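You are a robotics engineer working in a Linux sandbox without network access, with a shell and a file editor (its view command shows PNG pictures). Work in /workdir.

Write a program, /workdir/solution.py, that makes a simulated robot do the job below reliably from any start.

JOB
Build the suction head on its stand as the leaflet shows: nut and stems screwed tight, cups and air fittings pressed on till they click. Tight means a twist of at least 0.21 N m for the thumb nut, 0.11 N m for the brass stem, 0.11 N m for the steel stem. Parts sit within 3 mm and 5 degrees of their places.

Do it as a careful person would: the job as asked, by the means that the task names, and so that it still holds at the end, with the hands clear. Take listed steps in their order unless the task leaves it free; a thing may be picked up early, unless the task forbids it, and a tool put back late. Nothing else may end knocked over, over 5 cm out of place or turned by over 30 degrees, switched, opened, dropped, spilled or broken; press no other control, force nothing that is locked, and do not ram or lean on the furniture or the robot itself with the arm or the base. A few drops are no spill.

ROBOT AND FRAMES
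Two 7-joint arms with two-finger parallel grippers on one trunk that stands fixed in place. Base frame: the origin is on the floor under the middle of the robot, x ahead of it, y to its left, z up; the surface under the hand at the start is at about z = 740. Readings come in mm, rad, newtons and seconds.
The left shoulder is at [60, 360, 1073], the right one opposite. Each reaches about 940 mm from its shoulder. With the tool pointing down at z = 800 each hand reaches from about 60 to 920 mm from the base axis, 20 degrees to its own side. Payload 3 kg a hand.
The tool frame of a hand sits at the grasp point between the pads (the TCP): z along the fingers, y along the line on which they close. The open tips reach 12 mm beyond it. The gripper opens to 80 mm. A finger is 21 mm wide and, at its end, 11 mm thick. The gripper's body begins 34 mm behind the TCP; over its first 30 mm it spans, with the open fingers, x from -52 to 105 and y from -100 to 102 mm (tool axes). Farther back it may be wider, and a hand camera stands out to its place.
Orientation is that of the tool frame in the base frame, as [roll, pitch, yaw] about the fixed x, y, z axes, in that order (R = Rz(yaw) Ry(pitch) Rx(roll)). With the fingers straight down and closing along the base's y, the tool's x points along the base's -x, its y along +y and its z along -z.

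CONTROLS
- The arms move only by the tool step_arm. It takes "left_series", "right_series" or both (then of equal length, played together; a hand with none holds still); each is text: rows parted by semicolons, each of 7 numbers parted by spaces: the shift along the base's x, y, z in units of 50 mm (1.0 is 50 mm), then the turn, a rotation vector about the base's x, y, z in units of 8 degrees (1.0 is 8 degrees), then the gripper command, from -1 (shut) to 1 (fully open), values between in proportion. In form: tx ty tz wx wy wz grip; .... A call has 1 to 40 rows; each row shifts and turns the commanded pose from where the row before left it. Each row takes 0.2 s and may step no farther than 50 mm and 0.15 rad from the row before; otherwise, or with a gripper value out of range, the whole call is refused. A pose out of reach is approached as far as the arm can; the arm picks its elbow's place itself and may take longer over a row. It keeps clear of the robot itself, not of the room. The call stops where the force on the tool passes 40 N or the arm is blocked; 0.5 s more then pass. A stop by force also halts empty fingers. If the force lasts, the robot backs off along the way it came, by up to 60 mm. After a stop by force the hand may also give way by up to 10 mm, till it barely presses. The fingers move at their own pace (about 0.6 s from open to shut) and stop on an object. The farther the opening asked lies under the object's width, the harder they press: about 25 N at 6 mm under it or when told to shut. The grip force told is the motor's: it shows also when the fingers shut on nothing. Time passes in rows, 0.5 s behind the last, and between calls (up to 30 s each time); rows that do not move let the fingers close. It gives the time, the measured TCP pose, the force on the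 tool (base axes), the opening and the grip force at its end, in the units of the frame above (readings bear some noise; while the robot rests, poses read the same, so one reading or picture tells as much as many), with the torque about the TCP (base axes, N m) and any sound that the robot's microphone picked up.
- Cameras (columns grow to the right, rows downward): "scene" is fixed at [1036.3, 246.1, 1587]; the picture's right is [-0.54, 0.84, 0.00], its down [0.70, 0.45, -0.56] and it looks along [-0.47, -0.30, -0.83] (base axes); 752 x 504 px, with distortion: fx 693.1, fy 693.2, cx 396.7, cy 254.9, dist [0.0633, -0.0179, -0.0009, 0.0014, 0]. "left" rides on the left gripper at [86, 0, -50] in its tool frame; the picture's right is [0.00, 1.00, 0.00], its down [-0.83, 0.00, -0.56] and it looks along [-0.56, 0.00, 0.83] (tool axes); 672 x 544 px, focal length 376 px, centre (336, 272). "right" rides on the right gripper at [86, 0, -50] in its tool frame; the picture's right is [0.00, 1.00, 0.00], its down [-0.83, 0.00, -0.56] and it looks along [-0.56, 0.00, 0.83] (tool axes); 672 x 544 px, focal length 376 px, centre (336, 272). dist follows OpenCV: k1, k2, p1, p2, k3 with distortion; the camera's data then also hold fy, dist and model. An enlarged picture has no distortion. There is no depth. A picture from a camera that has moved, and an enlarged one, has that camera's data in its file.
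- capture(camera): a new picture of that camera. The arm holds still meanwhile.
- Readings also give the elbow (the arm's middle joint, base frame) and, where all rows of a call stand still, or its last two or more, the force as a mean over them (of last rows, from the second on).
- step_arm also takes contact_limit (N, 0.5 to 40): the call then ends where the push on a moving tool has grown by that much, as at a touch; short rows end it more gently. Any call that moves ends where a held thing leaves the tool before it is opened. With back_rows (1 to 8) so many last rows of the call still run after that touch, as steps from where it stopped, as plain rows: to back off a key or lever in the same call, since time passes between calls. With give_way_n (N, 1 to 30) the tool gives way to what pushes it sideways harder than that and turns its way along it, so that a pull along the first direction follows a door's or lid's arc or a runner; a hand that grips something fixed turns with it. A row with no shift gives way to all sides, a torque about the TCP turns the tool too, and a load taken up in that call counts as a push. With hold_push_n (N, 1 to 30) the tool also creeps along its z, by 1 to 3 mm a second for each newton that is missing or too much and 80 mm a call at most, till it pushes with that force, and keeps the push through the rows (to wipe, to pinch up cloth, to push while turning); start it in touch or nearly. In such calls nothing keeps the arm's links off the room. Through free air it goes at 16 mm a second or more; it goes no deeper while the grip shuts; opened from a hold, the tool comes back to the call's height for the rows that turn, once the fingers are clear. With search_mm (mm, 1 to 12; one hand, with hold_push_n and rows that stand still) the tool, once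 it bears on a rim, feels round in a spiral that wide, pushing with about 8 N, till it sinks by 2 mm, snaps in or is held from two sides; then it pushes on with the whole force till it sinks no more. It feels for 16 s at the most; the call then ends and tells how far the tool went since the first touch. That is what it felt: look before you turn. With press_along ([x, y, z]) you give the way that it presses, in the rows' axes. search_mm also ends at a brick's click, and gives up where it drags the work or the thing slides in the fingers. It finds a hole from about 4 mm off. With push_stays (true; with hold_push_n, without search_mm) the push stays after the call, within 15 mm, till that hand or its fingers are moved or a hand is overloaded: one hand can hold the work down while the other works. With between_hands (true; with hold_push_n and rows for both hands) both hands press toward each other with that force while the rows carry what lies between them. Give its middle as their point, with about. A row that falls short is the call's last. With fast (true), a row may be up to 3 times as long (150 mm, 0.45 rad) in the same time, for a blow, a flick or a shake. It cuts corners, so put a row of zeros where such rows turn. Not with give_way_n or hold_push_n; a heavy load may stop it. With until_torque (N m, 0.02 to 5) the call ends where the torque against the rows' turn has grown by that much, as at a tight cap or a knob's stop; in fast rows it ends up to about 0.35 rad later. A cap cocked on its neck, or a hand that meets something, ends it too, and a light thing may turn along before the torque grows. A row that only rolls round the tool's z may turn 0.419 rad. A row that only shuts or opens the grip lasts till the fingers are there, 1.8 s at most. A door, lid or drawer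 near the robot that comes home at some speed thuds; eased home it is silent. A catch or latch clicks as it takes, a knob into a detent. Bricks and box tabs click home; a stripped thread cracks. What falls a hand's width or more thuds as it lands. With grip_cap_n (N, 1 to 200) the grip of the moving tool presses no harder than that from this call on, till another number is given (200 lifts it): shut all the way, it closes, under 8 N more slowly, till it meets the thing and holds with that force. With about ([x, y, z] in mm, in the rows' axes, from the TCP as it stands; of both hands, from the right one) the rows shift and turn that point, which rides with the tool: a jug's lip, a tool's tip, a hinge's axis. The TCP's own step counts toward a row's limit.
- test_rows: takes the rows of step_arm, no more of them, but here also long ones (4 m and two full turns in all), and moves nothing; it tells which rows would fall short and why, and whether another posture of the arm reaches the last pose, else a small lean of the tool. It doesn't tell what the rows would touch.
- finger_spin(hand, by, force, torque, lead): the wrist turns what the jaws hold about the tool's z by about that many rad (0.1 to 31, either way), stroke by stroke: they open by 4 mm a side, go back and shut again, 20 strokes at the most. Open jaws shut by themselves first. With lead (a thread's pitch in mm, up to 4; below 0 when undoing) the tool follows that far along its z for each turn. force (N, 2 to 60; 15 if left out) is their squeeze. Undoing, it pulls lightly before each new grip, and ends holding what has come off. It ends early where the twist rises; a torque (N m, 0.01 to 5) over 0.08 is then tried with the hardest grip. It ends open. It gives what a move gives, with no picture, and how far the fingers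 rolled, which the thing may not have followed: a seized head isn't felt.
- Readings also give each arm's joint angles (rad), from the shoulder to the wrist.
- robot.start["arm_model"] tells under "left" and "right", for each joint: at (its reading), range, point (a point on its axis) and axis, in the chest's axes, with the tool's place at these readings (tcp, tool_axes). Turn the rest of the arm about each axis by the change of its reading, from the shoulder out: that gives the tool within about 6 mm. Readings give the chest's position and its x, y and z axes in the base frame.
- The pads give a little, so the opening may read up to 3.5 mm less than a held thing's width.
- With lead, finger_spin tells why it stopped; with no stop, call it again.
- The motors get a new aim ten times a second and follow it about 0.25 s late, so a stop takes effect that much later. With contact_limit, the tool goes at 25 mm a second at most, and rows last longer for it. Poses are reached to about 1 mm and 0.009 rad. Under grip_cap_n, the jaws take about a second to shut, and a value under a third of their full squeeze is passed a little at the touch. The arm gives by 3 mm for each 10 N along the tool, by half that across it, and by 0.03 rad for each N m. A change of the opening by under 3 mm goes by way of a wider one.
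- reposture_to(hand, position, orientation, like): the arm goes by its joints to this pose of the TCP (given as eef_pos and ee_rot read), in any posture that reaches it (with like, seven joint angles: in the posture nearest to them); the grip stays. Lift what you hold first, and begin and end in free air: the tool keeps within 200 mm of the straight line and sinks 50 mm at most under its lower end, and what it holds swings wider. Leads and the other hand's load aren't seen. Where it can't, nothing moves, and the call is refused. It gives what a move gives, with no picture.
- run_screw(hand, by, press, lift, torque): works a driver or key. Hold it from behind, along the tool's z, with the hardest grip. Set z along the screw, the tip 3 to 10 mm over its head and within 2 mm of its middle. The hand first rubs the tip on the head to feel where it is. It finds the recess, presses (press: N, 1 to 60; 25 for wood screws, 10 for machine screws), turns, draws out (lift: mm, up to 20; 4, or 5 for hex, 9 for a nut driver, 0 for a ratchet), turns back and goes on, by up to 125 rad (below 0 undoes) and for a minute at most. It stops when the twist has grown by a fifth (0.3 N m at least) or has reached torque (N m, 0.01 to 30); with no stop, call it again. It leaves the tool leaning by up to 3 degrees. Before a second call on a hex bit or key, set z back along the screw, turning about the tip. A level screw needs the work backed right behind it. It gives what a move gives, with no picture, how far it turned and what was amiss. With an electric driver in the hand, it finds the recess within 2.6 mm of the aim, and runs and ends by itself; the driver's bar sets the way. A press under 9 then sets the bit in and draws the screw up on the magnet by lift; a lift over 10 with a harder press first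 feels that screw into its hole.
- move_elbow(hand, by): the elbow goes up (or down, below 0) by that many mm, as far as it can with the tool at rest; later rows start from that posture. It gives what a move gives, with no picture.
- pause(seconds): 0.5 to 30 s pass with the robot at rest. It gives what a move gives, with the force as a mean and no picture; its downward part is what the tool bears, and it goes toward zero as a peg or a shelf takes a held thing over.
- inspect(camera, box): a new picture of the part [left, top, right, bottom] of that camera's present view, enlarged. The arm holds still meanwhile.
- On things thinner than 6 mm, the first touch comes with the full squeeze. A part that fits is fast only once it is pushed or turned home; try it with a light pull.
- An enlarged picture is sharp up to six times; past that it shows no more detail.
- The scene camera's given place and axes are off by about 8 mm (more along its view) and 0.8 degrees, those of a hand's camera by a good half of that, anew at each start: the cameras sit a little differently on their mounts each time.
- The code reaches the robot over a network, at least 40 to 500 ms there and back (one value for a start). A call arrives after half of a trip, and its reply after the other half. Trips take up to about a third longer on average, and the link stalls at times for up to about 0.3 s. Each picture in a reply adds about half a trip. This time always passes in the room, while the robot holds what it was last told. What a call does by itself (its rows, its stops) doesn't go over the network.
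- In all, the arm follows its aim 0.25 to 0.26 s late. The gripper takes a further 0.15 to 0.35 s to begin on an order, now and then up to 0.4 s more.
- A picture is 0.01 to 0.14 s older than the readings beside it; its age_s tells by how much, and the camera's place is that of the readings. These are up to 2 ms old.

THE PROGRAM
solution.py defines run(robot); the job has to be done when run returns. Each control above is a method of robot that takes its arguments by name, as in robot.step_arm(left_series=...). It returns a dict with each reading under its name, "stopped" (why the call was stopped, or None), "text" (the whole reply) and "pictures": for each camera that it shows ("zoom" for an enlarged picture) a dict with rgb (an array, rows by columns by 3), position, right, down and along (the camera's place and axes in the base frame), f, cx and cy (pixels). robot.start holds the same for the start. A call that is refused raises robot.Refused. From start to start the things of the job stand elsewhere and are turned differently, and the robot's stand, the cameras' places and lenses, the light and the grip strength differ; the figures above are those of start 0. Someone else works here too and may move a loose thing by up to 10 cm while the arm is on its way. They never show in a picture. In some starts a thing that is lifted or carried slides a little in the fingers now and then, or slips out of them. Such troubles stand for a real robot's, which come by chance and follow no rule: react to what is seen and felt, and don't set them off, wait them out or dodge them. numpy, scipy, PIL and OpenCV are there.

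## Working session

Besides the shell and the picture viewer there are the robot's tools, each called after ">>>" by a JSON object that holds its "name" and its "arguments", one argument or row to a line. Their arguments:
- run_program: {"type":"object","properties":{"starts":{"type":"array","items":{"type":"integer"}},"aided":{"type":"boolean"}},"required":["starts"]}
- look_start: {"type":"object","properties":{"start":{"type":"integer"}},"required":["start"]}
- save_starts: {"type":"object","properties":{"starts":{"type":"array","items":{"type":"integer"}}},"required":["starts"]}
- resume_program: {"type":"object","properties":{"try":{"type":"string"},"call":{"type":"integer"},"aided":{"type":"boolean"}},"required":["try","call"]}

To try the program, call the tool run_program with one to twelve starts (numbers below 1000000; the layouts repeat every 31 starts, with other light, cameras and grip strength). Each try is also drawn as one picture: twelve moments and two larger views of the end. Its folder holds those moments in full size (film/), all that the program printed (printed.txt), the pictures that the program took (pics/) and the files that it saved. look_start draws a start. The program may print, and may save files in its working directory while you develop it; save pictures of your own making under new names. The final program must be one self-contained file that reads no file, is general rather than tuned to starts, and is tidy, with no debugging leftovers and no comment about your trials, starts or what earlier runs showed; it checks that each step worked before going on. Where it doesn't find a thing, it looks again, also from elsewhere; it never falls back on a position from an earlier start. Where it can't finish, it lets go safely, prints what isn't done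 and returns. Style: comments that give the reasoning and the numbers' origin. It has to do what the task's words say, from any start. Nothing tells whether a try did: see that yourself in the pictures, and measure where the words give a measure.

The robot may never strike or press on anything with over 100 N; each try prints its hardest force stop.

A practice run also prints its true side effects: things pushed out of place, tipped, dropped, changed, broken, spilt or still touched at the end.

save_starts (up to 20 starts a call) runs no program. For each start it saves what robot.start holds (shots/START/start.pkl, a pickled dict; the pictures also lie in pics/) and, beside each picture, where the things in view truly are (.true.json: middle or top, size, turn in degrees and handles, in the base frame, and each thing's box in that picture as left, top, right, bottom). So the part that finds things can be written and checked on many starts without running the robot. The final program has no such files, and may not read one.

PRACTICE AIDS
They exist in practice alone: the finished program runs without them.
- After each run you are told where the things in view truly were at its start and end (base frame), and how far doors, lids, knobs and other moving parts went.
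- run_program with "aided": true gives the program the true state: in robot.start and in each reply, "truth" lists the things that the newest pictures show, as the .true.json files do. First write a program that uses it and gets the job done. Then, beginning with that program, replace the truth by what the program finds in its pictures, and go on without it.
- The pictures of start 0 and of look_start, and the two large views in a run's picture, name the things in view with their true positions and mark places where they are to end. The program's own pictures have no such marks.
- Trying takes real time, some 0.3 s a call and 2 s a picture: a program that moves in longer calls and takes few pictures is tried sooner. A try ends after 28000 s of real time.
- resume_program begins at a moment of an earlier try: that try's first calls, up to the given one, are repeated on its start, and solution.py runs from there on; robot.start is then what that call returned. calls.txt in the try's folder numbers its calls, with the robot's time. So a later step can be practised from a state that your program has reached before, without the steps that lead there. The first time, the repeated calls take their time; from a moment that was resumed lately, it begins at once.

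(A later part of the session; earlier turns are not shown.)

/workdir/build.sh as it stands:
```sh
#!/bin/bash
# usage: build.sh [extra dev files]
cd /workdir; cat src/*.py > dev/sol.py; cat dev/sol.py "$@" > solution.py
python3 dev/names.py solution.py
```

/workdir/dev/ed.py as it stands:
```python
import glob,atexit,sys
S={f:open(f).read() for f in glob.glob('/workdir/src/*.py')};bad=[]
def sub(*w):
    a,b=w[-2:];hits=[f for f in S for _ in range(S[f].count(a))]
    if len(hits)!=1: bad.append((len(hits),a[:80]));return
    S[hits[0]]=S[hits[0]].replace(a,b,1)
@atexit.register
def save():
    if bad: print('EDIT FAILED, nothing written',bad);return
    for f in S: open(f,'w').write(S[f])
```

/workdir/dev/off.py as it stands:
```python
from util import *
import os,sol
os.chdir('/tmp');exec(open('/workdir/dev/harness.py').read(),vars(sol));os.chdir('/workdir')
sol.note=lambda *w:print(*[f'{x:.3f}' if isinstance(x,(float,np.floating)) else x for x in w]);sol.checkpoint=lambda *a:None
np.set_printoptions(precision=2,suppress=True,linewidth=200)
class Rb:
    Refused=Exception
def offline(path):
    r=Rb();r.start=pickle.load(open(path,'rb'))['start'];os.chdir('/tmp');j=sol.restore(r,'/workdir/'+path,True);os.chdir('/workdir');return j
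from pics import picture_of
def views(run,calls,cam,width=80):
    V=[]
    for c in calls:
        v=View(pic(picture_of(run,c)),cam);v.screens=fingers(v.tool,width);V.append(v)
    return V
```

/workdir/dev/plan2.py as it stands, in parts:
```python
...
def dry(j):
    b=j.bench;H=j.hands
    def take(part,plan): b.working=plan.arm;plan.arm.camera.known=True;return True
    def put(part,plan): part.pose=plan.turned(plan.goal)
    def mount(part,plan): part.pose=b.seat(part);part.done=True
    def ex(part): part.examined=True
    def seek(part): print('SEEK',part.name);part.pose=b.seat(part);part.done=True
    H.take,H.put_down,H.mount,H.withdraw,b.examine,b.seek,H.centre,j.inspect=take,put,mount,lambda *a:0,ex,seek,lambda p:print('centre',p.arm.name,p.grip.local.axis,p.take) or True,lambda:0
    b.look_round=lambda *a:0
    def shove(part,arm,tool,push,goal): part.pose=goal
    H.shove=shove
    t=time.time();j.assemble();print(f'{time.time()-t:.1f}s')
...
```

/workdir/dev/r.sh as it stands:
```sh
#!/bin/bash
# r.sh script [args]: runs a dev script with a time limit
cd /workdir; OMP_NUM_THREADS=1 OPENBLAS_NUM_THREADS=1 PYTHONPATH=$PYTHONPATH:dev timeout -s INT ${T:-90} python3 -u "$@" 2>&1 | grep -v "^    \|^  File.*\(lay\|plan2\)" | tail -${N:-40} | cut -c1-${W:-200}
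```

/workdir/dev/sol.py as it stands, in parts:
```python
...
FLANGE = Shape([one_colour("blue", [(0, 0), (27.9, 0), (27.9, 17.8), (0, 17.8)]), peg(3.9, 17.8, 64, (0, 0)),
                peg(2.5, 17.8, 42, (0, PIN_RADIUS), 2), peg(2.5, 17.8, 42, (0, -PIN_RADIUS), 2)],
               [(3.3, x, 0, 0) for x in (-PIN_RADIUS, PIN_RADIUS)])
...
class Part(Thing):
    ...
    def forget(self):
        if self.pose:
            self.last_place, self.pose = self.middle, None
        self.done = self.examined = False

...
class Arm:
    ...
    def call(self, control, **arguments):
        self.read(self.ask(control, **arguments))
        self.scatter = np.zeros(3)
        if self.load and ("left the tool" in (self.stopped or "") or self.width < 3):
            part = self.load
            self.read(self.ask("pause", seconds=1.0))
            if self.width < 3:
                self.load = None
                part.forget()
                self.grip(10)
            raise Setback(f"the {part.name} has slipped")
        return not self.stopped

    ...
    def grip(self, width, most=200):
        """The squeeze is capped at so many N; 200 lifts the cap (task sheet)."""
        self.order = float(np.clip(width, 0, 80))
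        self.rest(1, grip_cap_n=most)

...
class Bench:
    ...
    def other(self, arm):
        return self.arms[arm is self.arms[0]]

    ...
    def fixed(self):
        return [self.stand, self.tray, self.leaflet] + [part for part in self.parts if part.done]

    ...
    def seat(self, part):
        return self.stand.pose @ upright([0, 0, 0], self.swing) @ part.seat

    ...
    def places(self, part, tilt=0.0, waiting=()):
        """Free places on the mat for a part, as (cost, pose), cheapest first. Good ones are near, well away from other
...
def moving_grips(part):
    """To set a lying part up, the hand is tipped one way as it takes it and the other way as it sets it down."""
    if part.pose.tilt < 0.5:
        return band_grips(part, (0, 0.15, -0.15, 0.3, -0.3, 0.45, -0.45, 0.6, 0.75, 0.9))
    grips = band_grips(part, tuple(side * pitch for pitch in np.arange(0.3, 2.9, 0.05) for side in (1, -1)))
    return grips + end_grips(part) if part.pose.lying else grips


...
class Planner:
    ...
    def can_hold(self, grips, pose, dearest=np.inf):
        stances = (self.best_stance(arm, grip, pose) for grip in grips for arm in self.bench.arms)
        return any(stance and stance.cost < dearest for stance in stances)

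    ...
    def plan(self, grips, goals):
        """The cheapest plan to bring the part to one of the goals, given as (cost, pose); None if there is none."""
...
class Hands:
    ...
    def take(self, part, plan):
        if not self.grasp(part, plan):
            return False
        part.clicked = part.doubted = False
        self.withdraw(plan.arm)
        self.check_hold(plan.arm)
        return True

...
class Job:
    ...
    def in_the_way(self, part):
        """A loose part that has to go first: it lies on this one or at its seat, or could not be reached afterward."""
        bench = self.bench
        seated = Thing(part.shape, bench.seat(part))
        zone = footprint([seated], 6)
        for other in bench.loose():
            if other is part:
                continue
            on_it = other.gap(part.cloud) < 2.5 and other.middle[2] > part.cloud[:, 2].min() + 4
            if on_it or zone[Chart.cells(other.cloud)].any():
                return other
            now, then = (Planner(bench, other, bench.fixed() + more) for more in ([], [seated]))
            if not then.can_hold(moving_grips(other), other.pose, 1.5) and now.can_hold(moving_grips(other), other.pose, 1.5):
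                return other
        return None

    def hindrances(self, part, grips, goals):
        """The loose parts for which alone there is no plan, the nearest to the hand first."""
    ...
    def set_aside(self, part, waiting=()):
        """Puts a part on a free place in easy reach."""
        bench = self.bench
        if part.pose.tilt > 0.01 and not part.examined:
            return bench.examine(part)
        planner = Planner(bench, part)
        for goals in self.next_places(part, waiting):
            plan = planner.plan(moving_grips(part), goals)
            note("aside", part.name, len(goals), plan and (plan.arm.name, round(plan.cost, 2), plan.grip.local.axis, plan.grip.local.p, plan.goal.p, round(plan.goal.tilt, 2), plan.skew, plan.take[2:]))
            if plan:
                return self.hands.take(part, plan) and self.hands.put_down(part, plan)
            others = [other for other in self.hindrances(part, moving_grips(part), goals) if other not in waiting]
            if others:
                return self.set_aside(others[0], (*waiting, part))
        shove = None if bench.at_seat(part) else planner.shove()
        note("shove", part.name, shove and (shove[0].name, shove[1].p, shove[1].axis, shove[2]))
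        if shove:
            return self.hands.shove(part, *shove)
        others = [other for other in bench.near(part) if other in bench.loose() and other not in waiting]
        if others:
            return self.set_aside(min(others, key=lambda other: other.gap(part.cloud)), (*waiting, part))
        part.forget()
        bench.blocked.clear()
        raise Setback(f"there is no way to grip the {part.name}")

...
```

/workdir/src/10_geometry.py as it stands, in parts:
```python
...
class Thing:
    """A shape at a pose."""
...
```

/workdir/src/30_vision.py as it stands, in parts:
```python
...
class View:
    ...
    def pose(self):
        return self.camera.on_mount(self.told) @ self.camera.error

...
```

```bash
cd /workdir; sed -i "s/lambda p:print('centre'/lambda p,_:print('centre'/" dev/plan2.py; T=300 dev/r.sh dev/lay.py 9; cat dev/lg.sh; ls runs/038_start103; cut -c1-220 runs/038_start103/log.txt | sed -n 15,60p
```

```text
9 [635.   0.] 16 tool flange(r6), steel stem(r0) 31.0s 
#!/bin/bash
# lg.sh run [pattern]
grep '^\[' /workdir/runs/$1/log.txt | grep -v CHECKP | grep -E "${2:-.}" | sed -E 's/ cpu=[0-9]+//; s/ +/ /g' | sed -E "s/\(([-0-9.]+)\)/\1/g" | cut -c1-${W:-170}
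calls.txt
film
film.png
log.txt
pics
printed.txt
solution.py
state_102.pkl
state_108.pkl
state_114.pkl
state_28.pkl
state_54.pkl
state_60.pkl
state_66.pkl
state_72.pkl
state_78.pkl
state_84.pkl
state_90.pkl
state_96.pkl
texts.txt
[28 t=35 cpu=22] CHECKPOINT step mount the tool flange
[28 t=35 cpu=29] aside spacer 12 None
[28 t=35 cpu=89] shove spacer None
[28 t=35 cpu=89] aside thumb nut 8 ('right', (2.54), ([ 0.,  0., -1.]), ([ 0. ,  0. , 19.5]), ([360.  ,   4.  , 740.05]), 0.0, 0.0, (43.2, ([ 0.,  0., 50.])))
[41 t=88 cpu=93] calibrated right 0.808 [635.2   -0.1  739.94] -3.136 [ 0.07 -0.1   0.3   0.3 ] [ 3.02 -0.75  6.77]
[43 t=95 cpu=93] sight thumb nut [-0.45 -1.05  0.  ] 0.000 0.921 0.607
[46 t=101 cpu=93] width 28.400 29.200 [ 0.06 -0.14  0.67] 200
[48 t=104 cpu=93] hold thumb nut 0.000 [ 0.   -0.    0.17] 0.000 0.837 0.542 28.400
[51 t=114 cpu=94] put down thumb nut [ 0.4  -0.1  -0.16] [ 0.5 -0.5 -0.2] True
[54 t=118 cpu=94] sight thumb nut [ 0.02 -0.06  0.  ] 0.000 0.908 0.595
[54 t=118 cpu=94] CHECKPOINT step mount the tool flange
[54 t=118 cpu=101] aside spacer 12 None
[54 t=118 cpu=197] shove spacer None
[54 t=118 cpu=197] SETBACK there is no way to grip the spacer
[54 t=118 cpu=197] CHECKPOINT step mount the tool flange
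[60 t=160 cpu=199] search spacer 0.545 [869.25 -23.68 739.73] 0.000
[60 t=160 cpu=204] aside spacer 12 None
[60 t=160 cpu=308] shove spacer None
[60 t=160 cpu=308] SETBACK there is no way to grip the spacer
[60 t=160 cpu=308] CHECKPOINT step mount the tool flange
[66 t=198 cpu=310] search spacer 0.554 [869.21 -23.97 739.94] 0.000
[66 t=198 cpu=316] aside spacer 12 None
[66 t=198 cpu=403] shove spacer None
[66 t=198 cpu=403] SETBACK there is no way to grip the spacer
[66 t=198 cpu=403] CHECKPOINT step mount the tool flange
[72 t=237 cpu=404] search spacer 0.515 [869.34 -23.64 740.04] 0.000
[72 t=237 cpu=410] aside spacer 12 None
[72 t=237 cpu=465] shove spacer None
[72 t=237 cpu=465] SETBACK there is no way to grip the spacer
[72 t=237 cpu=465] CHECKPOINT step mount the tool flange
[78 t=276 cpu=466] search spacer 0.569 [869.19 -23.77 740.11] 0.000
[78 t=276 cpu=470] aside spacer 12 None
[78 t=276 cpu=537] shove spacer None
[78 t=276 cpu=537] SETBACK there is no way to grip the spacer
[78 t=276 cpu=537] CHECKPOINT step mount the tool flange
[84 t=314 cpu=538] search spacer 0.559 [869.26 -23.8  740.1 ] 0.000
[84 t=314 cpu=544] aside spacer 12 None
[84 t=314 cpu=641] shove spacer None
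[84 t=314 cpu=641] SETBACK there is no way to grip the spacer
[84 t=314 cpu=641] CHECKPOINT step mount the tool flange
[90 t=353 cpu=642] search spacer 0.575 [869.22 -23.79 739.92] 0.000
[90 t=353 cpu=647] aside spacer 12 None
[90 t=353 cpu=704] shove spacer None
[90 t=353 cpu=704] SETBACK there is no way to grip the spacer
[90 t=353 cpu=704] CHECKPOINT step mount the tool flange
[96 t=392 cpu=705] search spacer 0.546 [869.22 -23.8  739.93] 0.000
```

```bash
cd /workdir; cat > dev/f13.py <<'E'
from off import *
j=offline('runs/038_start103/state_28.pkl');b=j.bench
for p in b.parts: print(p.name,p.pose and p.pose.p,p.pose and round(p.pose.tilt,2))
print(b.stand.pose.p,b.leaflet.pose.p)
f,s=b.parts[:2]
t=time.time();print(j.in_the_way(f).name,time.time()-t)
G=b.places(s,waiting=(f,))
t=time.time();print([h.name for h in j.hindrances(s,moving_grips(s),G)],time.time()-t)
p=Planner(b,s,b.fixed()).plan(moving_grips(s),G);print(p and (p.arm.name,p.cost,p.grip.local.axis,p.take))
p=Planner(b,s,b.fixed()+[Thing(FLANGE,b.seat(f))]).plan(moving_grips(s),G);print(p and (p.arm.name,p.cost,p.grip.local.axis,p.take))
p=Planner(b,f).plan(moving_grips(f),b.places(f,waiting=(s,)));print(p and (p.arm.name,p.cost,p.grip.local.axis,p.take,p.goal.p))
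E
T=300 dev/r.sh dev/f13.py; cat src/25_parts.py
```

```text
tool flange [773.6   -1.33 740.02] 0.0
spacer [869.52 -22.83 740.04] 0.0
tool arm [ 558.27 -165.51  740.  ] 0.0
washer [577.33 -99.66 740.03] 0.0
thumb nut [796.59 -92.61 740.03] 0.0
brass stem [476.62 -72.91 740.05] 0.0
steel stem [ 480.76 -225.04  740.02] 0.0
black cup [592.82   7.04 756.33] 1.17
orange cup [ 296.73 -125.53  740.08] 0.0
inner air fitting [ 391.68 -220.39  740.01] 0.0
outer air fitting [349.86 -51.93 740.04] 0.0
[635.06  -0.03 740.05] [ 560.5  -294.87  739.84]
spacer 3.5609302520751953
['tool flange'] 0.8376498222351074
('right', np.float64(5.298446035225981), array([-0.56,  0.  , -0.83]), Stance(cost=np.float64(1.6404318502714332), spin=np.float64(2.356194490192345), opening=65.8, way=array([ 0.,  0., 61.])))
None
('left', np.float64(2.240106815628918), array([-0.15,  0.  , -0.99]), Stance(cost=np.float64(0.40451285136621307), spin=np.float64(1.3089969389957472), opening=21.8, way=array([ 0.,  0., 50.])), array
class Part(Thing):
    """A loose part. Its pose is None while it isn't known.

    seat: where its foot belongs, from the middle of the stand's seat at table height.
    cue: the colour by which it is spotted, and that patch's height and size.
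    sure: the likeness that only the part itself reaches; it is lower for parts with faint edges.
    bands: where it can be gripped, best first, as (x, lowest point of the pads on it, width);
        those that begin below 0 are for when it is upside down.
    entry: how far it goes on or in, and how much of that it has to be screwed or pressed.
    period: the turn about its axis after which it is the same again; 0 for any turn.
    topples: the tilts (degrees) at which it can lie, other than upright.
    twist: how tight it is to be screwed (N m). clicks: it is pressed on."""

    def __init__(self, name, shape, seat, cue, sure, bands, entry, period=0.0, topples=(), twist=None, clicks=False):
        super().__init__(shape, None)
        self.name, self.seat, self.cue, self.sure, self.bands = name, Pose(seat), cue, sure, bands
        (self.entry, self.driven), self.period, self.topples = entry, period, np.radians(topples)
        self.twist, self.clicks = twist, clicks
        # Let go at less than this tilt, it drops onto its foot: 0.6 of the angle at which it would tip over.
        self.leeway = 0.6 * np.arctan2(np.abs(shape.cloud[shape.cloud[:, 2] < 0.1, 1]).max(), shape.middle[2])
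        self.done = False
        self.clicked = False  # heard since it was last lifted
        self.doubted = False  # it has clicked, but then seemed to stand too high
        self.examined = False  # seen from close by and from several sides since it was last moved
        self.last_place = None  # where to look first once it is lost
        self.misses = []  # places where it was expected, but not seen

    def forget(self):
        if self.pose:
            self.last_place, self.pose = self.middle, None
        self.done = self.examined = False

    def miss(self):
        self.misses.append(self.middle)
        self.forget()

    def skewed(self, skew):
        """Its pose once fingers that shut at an angle to it have turned it where it lies."""
        return self.pose.turned(UP * skew, self.pose.out(UP * self.bands[0][1]))

    def resting(self, spot, yaw, tilt=0.0):
        """Its pose with its middle over a spot and its lowest point at the spot's height."""
        axes = turn(UP * yaw) @ turn([0, tilt, 0])
        middle = axes @ self.shape.middle
        return Pose(spot - [middle[0], middle[1], (self.shape.cloud @ axes[2]).min()], axes)

    def poses(self, spot, tilts):
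        """All the ways it can be turned at those tilts, in steps of 12 to 20 degrees."""
        level_yaws = np.arange(0, self.period, 0.2) if self.period else [0.0]
        return [self.resting(spot, yaw, tilt) for tilt in tilts
                for yaw in (np.arange(18) * np.pi / 9 if 0 < tilt < 3.1 else level_yaws)]


def parts_of_the_job():
    """In the leaflet's order. Each lies on the one before; threads and spigots go into the arm, 72 mm up."""
    # The tool arm balances at x = 67; it tapers, so the pads meet it with their edge nearer to the hub.
    along_arm = [(x, 1.3, 55.7 - 0.157 * x) for x in (67, 77, 57, 88, 46)]
    fitting = dict(shape=FITTING, cue=("blue", 28, 12), sure=0.42, entry=(8, 1.5), topples=(90, 180), clicks=True,
                   bands=[(0, 14, 13.6), (0, 18, 13.6), (0, 10, 13.6), (0, 21, 13.6), (0, -1, 13.6)])
    return [
        Part("tool flange", FLANGE, (0, 0, 30), ("blue", 14, 50), 0.48,
             [(0, 26, 7.8), (0, 37, 7.8), (0, 46, 7.8), (0, 2.5, 55.8)], (8, 0), period=np.pi, topples=(90, 118)),
        Part("spacer", SPACER, (0, 0, 48), ("black", 10, 46), 0.48, [(0, 2.5, 51.8), (0, 7, 51.8)], (46, 0),
             period=np.pi, topples=(90,)),
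        Part("tool arm", ARM, (0, 0, 62), ("pale", 10, 40), 0.48, along_arm, (32, 0), period=2 * np.pi),
        Part("washer", WASHER, (0, 0, 72), ("steel", 7, 28), 0.52, [(0, 1.3, 31.8)], (22, 0), topples=(90,)),
        Part("thumb nut", NUT, (0, 0, 80), ("red", 15, 26), 0.55,
             [(0, 7.5, 29.2), (0, 11, 29.2), (0, -6, 29.2), (0, -9, 29.2)], (13.5, 7), topples=(90, 180, 57), twist=0.21),
        Part("brass stem", BRASS_STEM, (90, 0, 64.3), ("brass", 15, 22), 0.44,
             [(0, 19.5, 21.6), (0, 15, 21.6), (0, 23, 21.6), (0, 10, 21.6)], (7.5, 3.3), topples=(90,), twist=0.11),
        Part("steel stem", STEEL_STEM, (166, 0, 64.3), ("steel", 52, 15), 0.47,
             [(0, 19.5, 17.6), (0, 15, 17.6), (0, 23, 17.6), (0, 10, 17.6)], (7.5, 3.3), topples=(90,), twist=0.11),
        Part("black cup", BLACK_CUP, (90, 0, 117), ("black", 18, 26), 0.53,
             [(0, 13, 33.8), (0, 18, 33.8), (0, -3, 28.6), (0, -6, 28.6)], (7.6, 4), topples=(68, 180), clicks=True),
        Part("orange cup", ORANGE_CUP, (166, 0, 117), ("orange", 17, 20), 0.53,
             [(0, 13, 23.8), (0, 18, 23.8), (0, -3, 20), (0, -6, 20)], (7.6, 4), topples=(80, 180), clicks=True),
        Part("inner air fitting", seat=(52, 0, 64), **fitting),
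        Part("outer air fitting", seat=(128, 0, 64), **fitting)]
```

```bash
cd /workdir/dev; cat > e.py <<'E'
from ed import *
sub('''            others = [other for other in self.hindrances(part, moving_grips(part), goals) if other not in waiting]
            if others:
                return self.set_aside(others[0], (*waiting, part))
''','''            for other in self.hindrances(part, moving_grips(part), goals):
                # One that waits for this part may itself be what hinders it; then it makes room first, if it can.
                if other not in waiting or waiting.count(other) < 2 and Planner(bench, other).can_hold(moving_grips(other), other.pose):
                    return self.set_aside(other, (*waiting, part))
''')
sub('''        part.forget()
        bench.blocked.clear()
''','''        part.forget()
        part.stuck = True
        bench.blocked.clear()
''')
sub('''            if not then.can_hold(moving_grips(other), other.pose, 1.5) and now.can_hold(moving_grips(other), other.pose, 1.5):
''','''            if not (other.stuck or then.can_hold(moving_grips(other), other.pose, 1.5)) \\
                    and now.can_hold(moving_grips(other), other.pose, 1.5):
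''')
sub('''        self.examined = False  # seen''','''        self.stuck = False  # no grip was found when it was to be set aside
        self.examined = False  # seen''')
sub("part.clicked = part.doubted = False","part.clicked = part.doubted = part.stuck = False")
E
python3 e.py; cd ..; ./build.sh dev/harness.py; cat dev/harness.py; cat > dev/f13.py <<'E'
from plan2 import *
j=offline('runs/038_start103/state_28.pkl');b=j.bench
for p in b.parts: p.stuck=False
dry(j)
E
T=500 W=150 dev/r.sh dev/f13.py
```

```text
import pickle,time,os,glob
np.set_printoptions(precision=2,suppress=True,linewidth=200)
LOG=open('log.txt','w',buffering=1)
def note(*w):
    LOG.write(f'[{Spy.calls} t={Spy.t:.0f} cpu={time.process_time():.0f}] '+' '.join(f'{x:.3f}' if isinstance(x,(float,np.floating)) else str(x) for x in w).replace('np.float64','').replace('array','')+'\n')
class Spy:
    calls=0;t=0;truth=None
    def __init__(s,r,start=None): s.r=r;s.start=start or r.start;s.Refused=r.Refused;s.all=open('texts.txt','w',buffering=1)
    def __getattr__(s,n):
        def f(**k):
            if Spy.calls>760: raise KeyError('dev limit')
            r=getattr(s.r,n)(**k);Spy.calls+=1;Spy.t=r.get('time_s',Spy.t)
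            if 'truth' in r: Spy.truth=r['truth']
            s.all.write(f'#{Spy.calls} {n} '+str({a:(b if len(str(b))<90 else str(b)[:60]+'...x%d'%(str(b).count(';')+1)) for a,b in k.items()})+'\n'+(r['text'] if 'pictures' not in r or not r['pictures'] else '')+'\n')
            for l in r['text'].split('\n'):
                if l.startswith(('sound','heard','hardest','microph')) or 'leant' in l or 'thud' in l or 'crack' in l: note('  >>',l) if l!=getattr(Spy,'last',0) else 0;Spy.last=l
            return r
        return f
def P2(p): return p and (p.p,p.R)
def P1(p): return p and Pose(*p)
def checkpoint(job,label):
    if job.bench.stand is None: return
    b=job.bench
    d=dict(start=b.arms[0].robot.start,calls=Spy.calls,table=b.table,swing=b.swing,fix=[P2(t.pose) for t in(b.stand,b.tray,b.leaflet)],mat=b.mat.astype('f2'),bare=np.packbits(b.bare),parts=[(P2(p.pose),p.done,p.examined,p.last_place) for p in b.parts],
      more=[(p.clicked,p.misses) for p in b.parts],blocked=[P2(t) for t in b.blocked],amore=[(a.hover,P2(a.origin)) for a in b.arms],
      arms=[(P2(a.camera.error),a.camera.cast,a.camera.shift,a.order,a.load and b.parts.index(a.load),P2(a.hold),P2(a.taken),a.camera.known,a is b.working,P2(a.pose),a.angles,a.width,
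      a.plan and ({k:(P2(v) if isinstance(v,Pose) else v) for k,v in vars(a.plan.grip).items()},tuple(a.plan.take),tuple(a.plan.leave),P2(a.plan.goal))) for a in b.arms])
    d['start']={k:({c:{x:(np.zeros(y.shape,'u1')[:,:,:0] if x=='rgb' else y) for x,y in q.items()} for c,q in v.items()} if k=='pictures' else v) for k,v in d['start'].items()}
    pickle.dump(d,open(f'state_{Spy.calls}.pkl','wb'));note('CHECKPOINT',label)
def restore(robot,path,offline=False):
    d=pickle.load(open(path,'rb'));Spy.calls=d['calls']
    job=Job(Spy(robot,d['start']));b=job.bench;b.table=d['table'];b.swing=d.get('swing',0.);b.mat=d['mat'].astype('f4');b.bare=np.unpackbits(d['bare'])[:b.mat.size].reshape(b.mat.shape)>0
    b.stand,b.tray,b.leaflet=[Thing(s,P1(p)) for s,p in zip((STAND,TRAY,LEAFLET),d['fix'])]
    for p,(q,p.done,p.examined,p.last_place) in zip(b.parts,d['parts']): p.pose=P1(q)
    for p,(p.clicked,p.misses) in zip(b.parts,d.get('more',[])): pass
    b.blocked=[P1(t) for t in d.get('blocked',[])]
    for a,(a.hover,o) in zip(b.arms,d.get('amore',[])): a.origin=P1(o)
    for a,(e,a.camera.cast,a.camera.shift,a.order,load,hold,taken,a.camera.known,w,pose,a.angles,a.width,pl) in zip(b.arms,d['arms']):
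        a.camera.shift=np.r_[a.camera.shift,0][:4];a.handled=None if load is None else b.parts[load];a.camera.error=P1(e);a.load=None if load is None else b.parts[load];a.hold=P1(hold);a.taken=P1(taken);a.pose=P1(pose)
        if pl and len(pl)==4:
            g=Grip.__new__(Grip);g.__dict__.update(pl[0]);g.local=P1(g.local);a.plan=Plan(a,g,Stance(*pl[1]),Stance(*pl[2]),P1(pl[3]))
        if w: b.working=a
    if not offline:
        r=robot.start if 'left_eef_pos' in robot.start else b.arms[0].robot.pause(seconds=.5)
        for a in b.arms: a.read(r)
    return job
real_run=run
def run(robot):
    import traceback
    try: real_run(Spy(robot))
    except Exception: note('CRASH',traceback.format_exc());print('CRASH',traceback.format_exc()[-300:])
aside spacer 12 None
aside tool flange 12 ('left', np.float64(2.24), array([-0.15,  0.  , -0.99]), array([ 0. ,  0. , 38.1]), array([360.  ,  20.  , 740.05]), 0.0, 0.0, (2
aside spacer 12 ('right', np.float64(5.6), array([-0.56,  0.  , -0.83]), array([ 3.  ,  0.  , 17.13]), array([ 744.  , -252.  ,  740.05]), 0.0, 0.0, (
plan tool flange ('right', np.float64(0.08), array([ 0.,  0., -1.]), 0, array([ 0.,  0., 38.]), (21.8, array([ 0.,  0., 50.])), (21.8, array([ 0.,  0.
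plan spacer ('right', np.float64(0.66), array([-0.15,  0.  , -0.99]), 0, array([ 0.  ,  0.  , 14.73]), (65.8, array([ 0.,  0., 61.])), (65.8, array([ 
aside black cup 8 ('right', np.float64(4.29), array([-0.89,  0.  , -0.45]), array([ 0. ,  0. , 29.7]), array([360.  ,  20.01, 740.05]), 0.0, 0.0, (47.
plan tool arm ('right', np.float64(0.26), array([ 0.,  0., -1.]), 67, array([ 0. ,  0. , 13.3]), (59.181000000000004, array([ 0.,  0., 50.])), (59.181
plan washer ('right', np.float64(0.02), array([ 0.,  0., -1.]), 0, array([ 0. ,  0. , 13.3]), (45.8, array([ 0.,  0., 50.])), (45.8, array([ 0.,  0., 
plan thumb nut ('right', np.float64(0.0), array([ 0.,  0., -1.]), 0, array([ 0. ,  0. , 19.5]), (43.2, array([ 0.,  0., 50.])), (43.2, array([ 0.,  0.
plan brass stem ('right', np.float64(0.0), array([ 0.,  0., -1.]), 0, array([ 0. ,  0. , 31.5]), (35.6, array([ 0.,  0., 50.])), (35.6, array([ 0.,  0
plan steel stem ('left', np.float64(0.4), array([ 0.,  0., -1.]), 0, array([ 0. ,  0. , 31.5]), (31.6, array([ 0.,  0., 50.])), (31.6, array([ 0.,  0.
plan black cup ('left', np.float64(0.02), array([ 0.,  0., -1.]), 0, array([ 0.,  0., 25.]), (47.8, array([ 0.,  0., 50.])), (47.8, array([ 0.,  0., 5
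plan orange cup ('left', np.float64(0.03), array([ 0.,  0., -1.]), 0, array([ 0.,  0., 25.]), (37.8, array([ 0.,  0., 50.])), (37.8, array([ 0.,  0., 
plan inner air fitting ('left', np.float64(1.53), array([-0.3 ,  0.  , -0.96]), 0, array([ 3. ,  0. , 25.6]), (27.6, array([ 0.,  0., 50.])), (27.6, a
plan outer air fitting ('left', np.float64(7.57), array([-0.87,  0.  , -0.5 ]), 0, array([ 6. ,  0. , 27.6]), (27.6, array([ 0.,  0., 50.])), (17.6, a
centre left [ 0.  0. -1.] Stance(cost=np.float64(0.13642702335311802), spin=3.141592653589793, opening=37.8, way=array([ 0.,  0., 50.]))
49.5s
```

```bash
cd /workdir; for r in runs/038_start*; do echo "== $r: $(grep -c . $r/calls.txt) calls; $(grep -o 'heard:.*' $r/texts.txt | sed 's/heard: //' | cut -c1-28 | tr '\n' '|')"; grep SETBACK $r/log.txt | cut -c1-110 | head -5; done
```

```text
== runs/038_start100: 325 calls; snap|
[130 t=269 cpu=57] SETBACK the tool arm has slid in the fingers
[185 t=363 cpu=67] SETBACK the hand met something beside the thumb nut
[285 t=904 cpu=77] SETBACK the steel stem doesn't get tight
== runs/038_start102: 695 calls; snap|snap|snap|
[81 t=179 cpu=56] SETBACK the spacer has slipped
[430 t=1180 cpu=142] SETBACK the outer air fitting is nowhere to be seen
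[572 t=1488 cpu=228] SETBACK the outer air fitting is nowhere to be seen
[694 t=1781 cpu=318] SETBACK the outer air fitting is nowhere to be seen
== runs/038_start103: 121 calls; 
[54 t=118 cpu=197] SETBACK there is no way to grip the spacer
[60 t=160 cpu=308] SETBACK there is no way to grip the spacer
[66 t=198 cpu=403] SETBACK there is no way to grip the spacer
[72 t=237 cpu=465] SETBACK there is no way to grip the spacer
[78 t=276 cpu=537] SETBACK there is no way to grip the spacer
== runs/038_start104: 356 calls; snap|snap|snap|snap|
[125 t=286 cpu=50] SETBACK the fingers didn't close on the tool arm as they should
== runs/038_start105: 344 calls; snap|
[238 t=723 cpu=61] SETBACK the brass stem doesn't get tight
[304 t=983 cpu=68] SETBACK the black cup isn't where it should be
== runs/038_start106: 262 calls; snap|
[47 t=107 cpu=27] SETBACK the spacer isn't where it should be
== runs/038_start108: 295 calls; snap|snap|
[90 t=176 cpu=37] SETBACK the tool arm isn't where it should be
== runs/038_start119: 288 calls; snap|
[99 t=198 cpu=62] SETBACK the tool arm has slipped
== runs/038_start91: 523 calls; snap|snap|snap|snap|
[82 t=174 cpu=49] SETBACK the left hand is caught
[83 t=176 cpu=49] SETBACK the left hand is caught
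[84 t=177 cpu=49] SETBACK the left hand is caught
[85 t=178 cpu=49] SETBACK the left hand is caught
[101 t=220 cpu=56] SETBACK the black cup isn't where it should be
== runs/038_start93: 392 calls; snap|snap|snap|snap|
[76 t=153 cpu=36] SETBACK the steel stem isn't where it should be
== runs/038_start95: 318 calls; snap|snap|
[35 t=69 cpu=27] SETBACK the washer has slid in the fingers
[123 t=237 cpu=48] SETBACK the tool arm has slipped
[163 t=305 cpu=55] SETBACK the washer has slipped
== runs/038_start99: 475 calls; snap|snap|snap|snap|
[103 t=270 cpu=82] SETBACK the washer isn't where it should be
[240 t=949 cpu=167] SETBACK the hand met something beside the steel stem
[259 t=1000 cpu=178] SETBACK the fingers didn't close on the steel stem as they should
```

```bash
cd /workdir; W=200 dev/lg.sh 038_start91 | awk -F'[][ ]' '$2>=70 && $2<=102'; echo; W=200 dev/lg.sh 038_start100 | awk -F'[][ ]' '($2>=172 && $2<=200)||($2>=262 && $2<=310)'; echo;  W=200 dev/lg.sh 038_start105 | awk -F'[][ ]' '($2>=222 && $2<=262)'
```

```text
[71 t=155] lower spacer [-0.19 0.59 -0.3 ] [0.5 0.1 0.2] True
[75 t=160] head [-0.47 0.01 0. ] -0.000 -0.000 0.946
[76 t=160] sight spacer [-0.87 0.58 -0. ] -0.029 0.900 0.418
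[76 t=160] aside brass stem 8 ('left', 1.1, ([ 0., 0., -1.]), ([ 0. , 0. , 31.5]), ([376. , 4. , 739.81]), 0.0, 0.0, (35.6, ([ 0., 0., 50.])))
[78 t=167] sight brass stem [-0.07 0.42 -0. ] -0.000 0.739 0.531
[81 t=173] width 20.500 21.600 [ 1.3 -0.48 -0.93] 200
[82 t=174] SETBACK the left hand is caught
[83 t=176] SETBACK the left hand is caught
[84 t=177] SETBACK the left hand is caught
[85 t=178] SETBACK the left hand is caught
[89 t=190] put down brass stem [ 0.9 0.03 -0.29] [0.6 0.2 0.3] True
[92 t=194] sight brass stem [-0.48 0.66 -0. ] 0.000 0.837 0.515
[98 t=206] examined black cup [0.14 0.18 0.57] 2.562 2.559 0.852 0.664
[98 t=206] aside black cup 24 None
[98 t=206] aside black cup 24 None
[98 t=206] aside black cup 24 None
[98 t=206] aside black cup 24 ('right', 7.86, ([-0.91, 0. , 0.42]), ([3. , 0. , 7.1]), ([ 456.01, -191.25, 754.54]), 1.49, 0.0, (42.6, ([ 0., 0., 50.])))
[101 t=220] sight black cup [ 2.83 -3.31 -0. ] -0.015 0.440 0.356
[101 t=220] SETBACK the black cup isn't where it should be

[173 t=343] head [ 0.62 0.68 -0. ] -0.000 0.002 0.835
[174 t=343] hold washer 0.000 [-0. -0. 0.01] -0.000 0.573 0.519 28.800
[176 t=350] lower washer [-0.56 1.15 0.31] [ 0.1 -3.4 0.1] False
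[180 t=353] head [ 0.59 0.89 -0. ] 0.002 -0.001 0.868
[181 t=353] sight washer [-0.12 1.54 -0. ] -0.000 0.903 0.520
[181 t=353] plan thumb nut ('left', 0.01, ([ 0., 0., -1.]), 0, ([ 0. , 0. , 19.5]), (43.2, ([ 0., 0., 50.])), (43.2, ([ 0., 0., 50.])))
[183 t=358] sight thumb nut [ 0.17 -0. 0. ] 0.000 0.852 0.617
[185 t=363] SETBACK the hand met something beside the thumb nut
[192 t=376] search thumb nut 0.653 [740.45 58.96 740.17] 0.000
[192 t=376] plan thumb nut ('left', 0.08, ([ 0., 0., -1.]), 0, ([ 0. , 0. , 19.5]), (43.2, ([ 0., 0., 50.])), (43.2, ([ 0., 0., 50.])))
[194 t=380] sight thumb nut [0.03 0.1 0. ] -0.000 0.908 0.621
[197 t=386] width 28.900 29.200 [0.41 0.94 0.43] 200
[199 t=388] hold thumb nut 0.000 [-0. 0. 0.05] -0.000 0.719 0.578 28.900
[262 t=796] sight brass stem [-0.23 0.77 -0. ] 0.000 0.747 0.426
[262 t=796] plan steel stem ('left', 0.0, ([ 0., 0., -1.]), 0, ([ 0. , 0. , 31.5]), (31.6, ([ 0., 0., 50.])), (31.6, ([ 0., 0., 50.])))
[264 t=801] sight steel stem [0.23 0.4 0. ] 0.000 0.804 0.504
[267 t=806] width 16.500 17.600 [-0.34 -0.24 -0.32] 200
[269 t=809] hold steel stem 0.000 [-0. -0. 0.31] 0.000 0.638 0.476 16.500
[272 t=812] head [-0.47 -0.51 0. ] -0.013 -0.012 0.908
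[273 t=812] hold steel stem 0.000 [-0. -0. -0.] 0.000 0.625 0.486 16.500
[275 t=817] lower steel stem [ 1.08 -0.12 7.47] [ 0. 0.1 -0.5] True
[276 t=823] search [-0.72 -0.92 3.87] [-1.16 0.73 6.84] stopped in row 5 (left hand): it sank and bears again, or is held from two sides; the commanded pose is now the measured one
[277 t=887] spin [-0.42 -0.62 1.27] 27.500 fingers rolled: 19.024 strokes: 7
[282 t=899] twist [-0.08 0.42 0.68 2.33 -0.54 0.54 -1.78] [-0.3 -0.4 0.5] 16.600 -0.798 None
[284 t=903] spin [ 0.38 -0.92 -0.53] 16.700 fingers rolled: 0.0 strokes: 0 stopped: the grip shut on nothing
[285 t=904] SETBACK the steel stem doesn't get tight
[292 t=916] at seat? steel stem [-0.45 -1.6 -0.43] -0.000 0.791 0.631
[294 t=920] sight steel stem [-0.05 -0.16 -0. ] 0.000 0.824 0.491
[297 t=925] width 16.900 17.600 [-0.1 -0.59 0.47] 200
[298 t=926] lower steel stem [ 0. 0. -0.43] [0.2 1.2 3.3] False
[299 t=962] spin [ 0.6 0.8 -0.33] 27.500 fingers rolled: 3.63 strokes: 6 stopped: the twist at the wrist rose to the torque asked for
[304 t=970] twist [-0.11 0.43 0.72 2.32 -0.56 0.56 -1.11] [-0.6 -0.7 -0.9] 16.500 -0.132 stopped in row 4 (left hand): the torque grew by the amount asked; the commanded pose is now the measured one
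[308 t=974] head [ 0.09 -0.44 0. ] -0.012 -0.010 0.938
[309 t=974] sight steel stem [0.49 0.17 0. ] -0.000 0.800 0.530
[309 t=974] plan black cup ('right', 0.4, ([ 0., 0., -1.]), 0, ([ 0., 0., 25.]), (47.8, ([ 0., 0., 50.])), (47.8, ([ 0., 0., 50.])))
[310 t=977] elbow [ 0.02 0.25 0.61 2.35 -0.26 0.62 -1.31] False None

[223 t=631] hold brass stem 0.000 [-0. -0. -0.18] -0.000 0.671 0.507 20.700
[223 t=631] hold brass stem -1.500 [-0. -0. 0.34] 0.000 0.624 0.499 20.700
[226 t=636] head [-0.27 -1.04 -0. ] -0.010 -0.013 0.936
[227 t=636] hold brass stem 0.000 [-0. -0. -0.01] 0.000 0.721 0.476 20.700
[227 t=636] hold brass stem -1.500 [-0. 0. 0.62] 0.000 0.682 0.483 20.700
[229 t=642] lower brass stem [0.3 0.28 3.8 ] [-0.4 0. 0.4] True
[230 t=705] spin [-0.4 0.28 1.3 ] 33.000 fingers rolled: 18.85 strokes: 7
[235 t=718] twist [ 0.01 0.67 0.58 1.89 -0.51 0.75 -1.77] [-2.6 -0.5 1.7] 20.800 -0.806 None
[237 t=721] spin [0. 1.28 0.6 ] 21.100 fingers rolled: 0.0 strokes: 0 stopped: the grip shut on nothing
[238 t=723] SETBACK the brass stem doesn't get tight
[240 t=727] elbow [ 0.06 0.55 0.53 1.89 -0.36 0.81 -1.85] False None
[243 t=730] elbow [ 0.16 0.37 0.41 1.99 -0.33 0.7 -2.47] False None
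[247 t=738] at seat? brass stem [-0.1 -0.05 0.96] 0.000 0.788 0.530
[249 t=742] sight brass stem [ 0. -0.06 -0. ] -0.000 0.834 0.477
[252 t=748] width 20.700 21.600 [-0.14 -0.27 0.38] 200
[253 t=749] lower brass stem [0. 0. 0.96] [0.5 0.1 0.2] True
[254 t=776] spin [-1. 0.1 0.66] 33.200 fingers rolled: 4.992 strokes: 4 stopped: the twist at the wrist rose to the torque asked for
[259 t=784] twist [ 0.29 0.59 0.27 1.9 -0.24 0.68 -0.92] [ 1.2 -0.3 0.3] 20.500 -0.025 stopped in row 2 (left hand): the torque grew by the amount asked; the commanded pose is now the measured one
```

```bash
cd /workdir; cat src/40_arm.py
```

```text
# ---------------------------------------------------------------------------
# An arm: what it can reach, and its controls in terms of poses.
# ---------------------------------------------------------------------------

POINTING_DOWN = np.diag([-1.0, 1.0, -1.0])


def tool_axes(yaw, lean=(0, 0, 0)):
    """Fingers down and turned by yaw (at 0 the camera is on the robot's side), then leant by a rotation vector."""
    return turn(lean) @ turn(UP * yaw) @ POINTING_DOWN


def pitched(yaw, pitch=0.0):
    """Fingers down, turned by yaw and tipped about the closing line; above 0 the camera's side rises."""
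    return tool_axes(yaw) @ turn([0, pitch, 0])


def staring(point, distance, axes):
    """The tool's pose at which its camera has a point in the middle of the picture, so far away."""
    return Pose(point - axes @ LENS.out([0, 0, distance]), axes)


def yaw_and_lean(axes):
    lean = swing(-UP, axes[:, 2])
    return bearing((lean.T @ axes @ POINTING_DOWN)[:, 0]), turn_of(lean)


def line(start, end, step, long_way=False):
    """Poses from start to end, one for each row; a row may turn 0.15 rad (task sheet)."""
    (yaw, lean), (end_yaw, end_lean) = yaw_and_lean(start.R), yaw_and_lean(end.R)
    spin = wrap(end_yaw - yaw)
    spin -= 2 * np.pi * np.sign(spin) * long_way
    count = max(1, int(np.ceil(max(length(end.p - start.p) / step, np.hypot(spin, length(end_lean - lean)) / 0.135))))
    return [Pose(start.p + (end.p - start.p) * share, tool_axes(yaw + spin * share, lean + (end_lean - lean) * share))
            for share in np.arange(1, count + 1) / count]


class Joints:
    """The arm's model from robot.start, to tell beforehand whether and how it reaches a pose."""

    # Straighter than this the elbow gains next to no reach, and the arm falls short.
    # A pose is only chosen with some bend to spare, as the elbow may drift on the way there.
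    LEAST_BEND, SPARE_BEND = 0.6, 0.12

    def __init__(self, start, name):
        model = start["arm_model"][name]
        chest = Pose(start["chest position"], np.transpose(start["chest axes"]))
        self.at = np.array(model["at"])
        self.points, self.axes = chest.out(model["point"]), unit(np.array(model["axis"]) @ chest.R.T)
        self.tool = chest @ Pose(model["tcp"], Rotation.from_matrix(np.transpose(model["tool_axes"])).as_matrix())
        self.low, self.high = np.array(model["range"]).T + [[0.08], [-0.08]]
        self.low[3] = self.LEAST_BEND
        self.shoulder = self.points[0]

    def forward(self, angles):
        """The tool's pose, and a point and the axis of each joint."""
        R, p, points, axes = np.eye(3), np.zeros(3), [], []
        for point, axis, angle in zip(self.points, self.axes, angles - self.at):
            points.append(R @ point + p)
            axes.append(R @ axis)
            R = R @ turn(axis * angle)
            p = points[-1] - R @ point
        return Pose(p, R) @ self.tool, np.array(points), np.array(axes)

    def solve(self, pose, angles=None):
        """Joint angles for a pose, with the elbow up, or None.
        From given angles it does as the robot does in one row: the least change, so the elbow drifts."""
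        upright_elbow = angles is None
        low = self.low + self.SPARE_BEND * np.eye(7)[3] * upright_elbow
        if upright_elbow:
            angles = self.at.copy()
            swivel = bearing(pose.p - self.shoulder) - bearing(self.tool.p - self.shoulder)
            angles[0] += swivel * self.axes[0, 2]
            middle = (self.low[6] + self.high[6]) / 2
            spin = yaw_and_lean(pose.R)[0] - yaw_and_lean(self.tool.R)[0] - swivel
            angles[6] = middle + wrap(angles[6] + spin * self.axes[6, 2] - middle)
        for _ in range(25):
            tool, points, axes = self.forward(angles)
            error = np.r_[pose.p - tool.p, 300 * cv2.Rodrigues(pose.R @ tool.R.T)[0].ravel()]
            if length(error) < 1.0:
                return angles
            slopes = np.r_[np.cross(axes, tool.p - points).T, 300 * axes.T]
            inverse = slopes.T @ np.linalg.inv(slopes @ slopes.T + 100 * np.eye(6))
            lift = -0.1 * angles[2] * np.eye(7)[2] * upright_elbow
            step = inverse @ (error - slopes @ lift) + lift
            angles = np.clip(angles + step * min(1, 0.5 / np.abs(step).max()), low, self.high)
        return None

    def body(self, angles):
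        """Balls (centres and radii) that cover the arm from the elbow on, and then the hand."""
        tool, points, axes = self.forward(angles)
        wrist, back, across = points[4], axes[4] * np.sign(axes[4] @ (points[3] - points[4])), axes[5]
        arm = [(wrist + back * along, 66) for along in (0, 80, 160, 240, 320, 384)]
        arm += [(wrist + back * along + across * aside * side, radius) for side in (-1, 1)
                for along, aside, radius in ((0, 100, 57), (70, 85, 52), (140, 50, 55))]
        arm += [(points[3] + axes[3] * side, 66) for side in (-60, 60)] + [(points[2], 66)]
        arm += [(tool.out([0, 0, z]), 52) for z in (-200, -250)]
        hand = [(tool.out(centre), 60) for centre in ([0, -65, -85], [0, 65, -85], [0, 0, -20], [65, 0, -75], [0, 0, -140])]
        return np.array([ball[0] for ball in arm + hand]), np.array([ball[1] for ball in arm + hand]), len(arm)

    def may_reach(self, pose):
        """A quick first test: the wrist's distance from the shoulder (719 mm with the arm straight)."""
        flange = pose.out([0, 0, -207]) - self.shoulder
        along = flange @ pose.axis
        return np.hypot(along, length(flange - along * pose.axis) - 88) < 715


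class Arm:
    def __init__(self, robot, name):
        self.robot, self.name = robot, name
        self.joints, self.camera = Joints(robot.start, name), Camera()
        self.side = np.sign(self.joints.shoulder[1])
        self.order = 80.0  # the opening asked for
        # The part in the hand, where and by which plan it was taken, and its pose in the tool frame: then, and now.
        self.load = self.origin = self.plan = self.taken = self.hold = None
        self.hover = None  # while the hand is among things: the place in free air that it came from
        self.handled = None  # the part that it gripped last, to which sounds are put down
        self.failures = 0  # how often it has found no way since it last put a part in place
        self.scatter = np.zeros(3)  # how far the tool has come to rest from where it was told to
        self.read(robot.start)

    def read(self, reply):
        self.pose = Pose(reply[self.name + "_eef_pos"],
                         Rotation.from_euler("xyz", reply[self.name + "_ee_rot"]).as_matrix())
        self.width = reply[self.name + "_gripper_width"]
        self.angles = np.array(reply[self.name + "_joint angles"])
        self.force = np.array(reply.get(self.name + "_mean force", reply[self.name + "_contact_force"]))
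        self.moment = np.array(reply[self.name + "_moment"])
        self.stopped, self.text = reply["stopped"], reply["text"]
        if self.load:
            self.load.pose = self.pose @ self.hold

    def ask(self, control, **arguments):
        try:
            reply = getattr(self.robot, control)(**arguments)
        except self.robot.Refused as refusal:
            raise Setback(f"{control} was refused: {refusal}") from refusal
        # A part snaps as it takes hold, and pops as it comes loose again.
        sounds = re.findall("snap|click|pop", "".join(re.findall("heard:.*", reply["text"])))
        if sounds and self.handled:
            self.handled.clicked = sounds[-1] != "pop"
        return reply

    def call(self, control, **arguments):
        self.read(self.ask(control, **arguments))
        self.scatter = np.zeros(3)
        if self.load and ("left the tool" in (self.stopped or "") or self.width < 3):
            part = self.load
            self.read(self.ask("pause", seconds=1.0))
            if self.width < 3:
                self.load = None
                part.forget()
                self.grip(10)
            raise Setback(f"the {part.name} has slipped")
        return not self.stopped

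    def follow(self, poses, **options):
        """Steps through the poses, counted from where the tool is. False if it was stopped on the way."""
        rows = [[*((b.p - a.p) / 50), *(np.degrees(turn_of(b.R @ a.R.T)) / 8), self.order / 40 - 1]
                for a, b in zip([self.pose] + poses, poses)]
        aim = poses[-1].p - self.scatter
        for first in range(0, len(rows), 40):
            series = "; ".join(" ".join(f"{value:.5f}" for value in row) for row in rows[first:first + 40])
            if not self.call("step_arm", **{self.name + "_series": series}, **options):
                return False
        # Each move ends up to 1 mm off (task sheet), anew each time, while the next one's rows count from the aim.
        # That is known only from earlier readings, so this one corrects it by a third.
        if length(self.pose.p - aim) < 2 and "hold_push_n" not in options:
            self.scatter = (self.pose.p - aim) * 2 / 3
        return True

    def move(self, pose, step=30, **options):
        return self.follow(line(self.pose, pose, step), **options)

    def rest(self, rows=2, **options):
        return self.follow([self.pose] * rows, **options)

    def lower(self, pose, height, step, **options):
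        """The last bit, as true as can be: across and then straight down, to so high over a pose.
        The tool isn't turned any more; with a load, it is the load's foot that is brought there."""
        foot = self.hold.p if self.load else np.zeros(3)
        off = pose.out(foot) - self.pose.out(foot) + self.scatter
        over = self.pose.shifted(off * [1, 1, 0])
        return self.follow([over] + line(over, self.pose.shifted(off).raised(height), step), **options)

    def unroll(self):
        """Turns the tool about the vertical till the wrist is in the middle of its range."""
        roll = ((self.joints.low[6] + self.joints.high[6]) / 2 - self.angles[6]) * self.joints.axes[6, 2]
        rows = int(abs(roll) / 0.14) + 1
        self.follow([self.pose.turned(UP * roll * row / rows) for row in range(1, rows + 1)], contact_limit=10)

    def grip(self, width, most=200):
        """The squeeze is capped at so many N; 200 lifts the cap (task sheet)."""
        self.order = float(np.clip(width, 0, 80))
        self.rest(1, grip_cap_n=most)

    def view(self, point=None, size=None):
        """A picture: all of it, or enlarged to so many mm round a point."""
        if point is None:
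            return self.as_view(self.ask("capture", camera=self.name)["pictures"][self.name])
        whole = self.robot.start["pictures"][self.name]
        frame = np.array(whole["rgb"].shape[1::-1])
        local = (self.pose @ LENS @ self.camera.error).into(point)
        # Past six times an enlarged picture shows no more (task sheet).
        half = frame / 2 * np.clip(size * whole["f"] / local[2] / frame[1], 1 / 6, 0.98)
        centre = np.clip(local[:2] / local[2] * whole["f"] + [whole["cx"], whole["cy"]], half, frame - half)
        return self.as_view(self.enlarged(np.r_[centre - half, centre + half]))

    def enlarged(self, corners):
        return self.ask("inspect", camera=self.name, box=[int(v) for v in corners])["pictures"]["zoom"]

    def panorama(self):
        """The whole view with twice the detail, put together from its four quarters."""
        height, width = np.array(self.robot.start["pictures"][self.name]["rgb"].shape[:2]) // 2
        return self.as_view(mosaic([[self.enlarged([x, y, x + width, y + height]) for x in (0, width)] for y in (0, height)]))

    def as_view(self, picture):
        view = View(picture, self.camera, fingers(self.pose, self.width))
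        self.camera.compare(view.told, (self.pose @ LENS).p)
        return view
```

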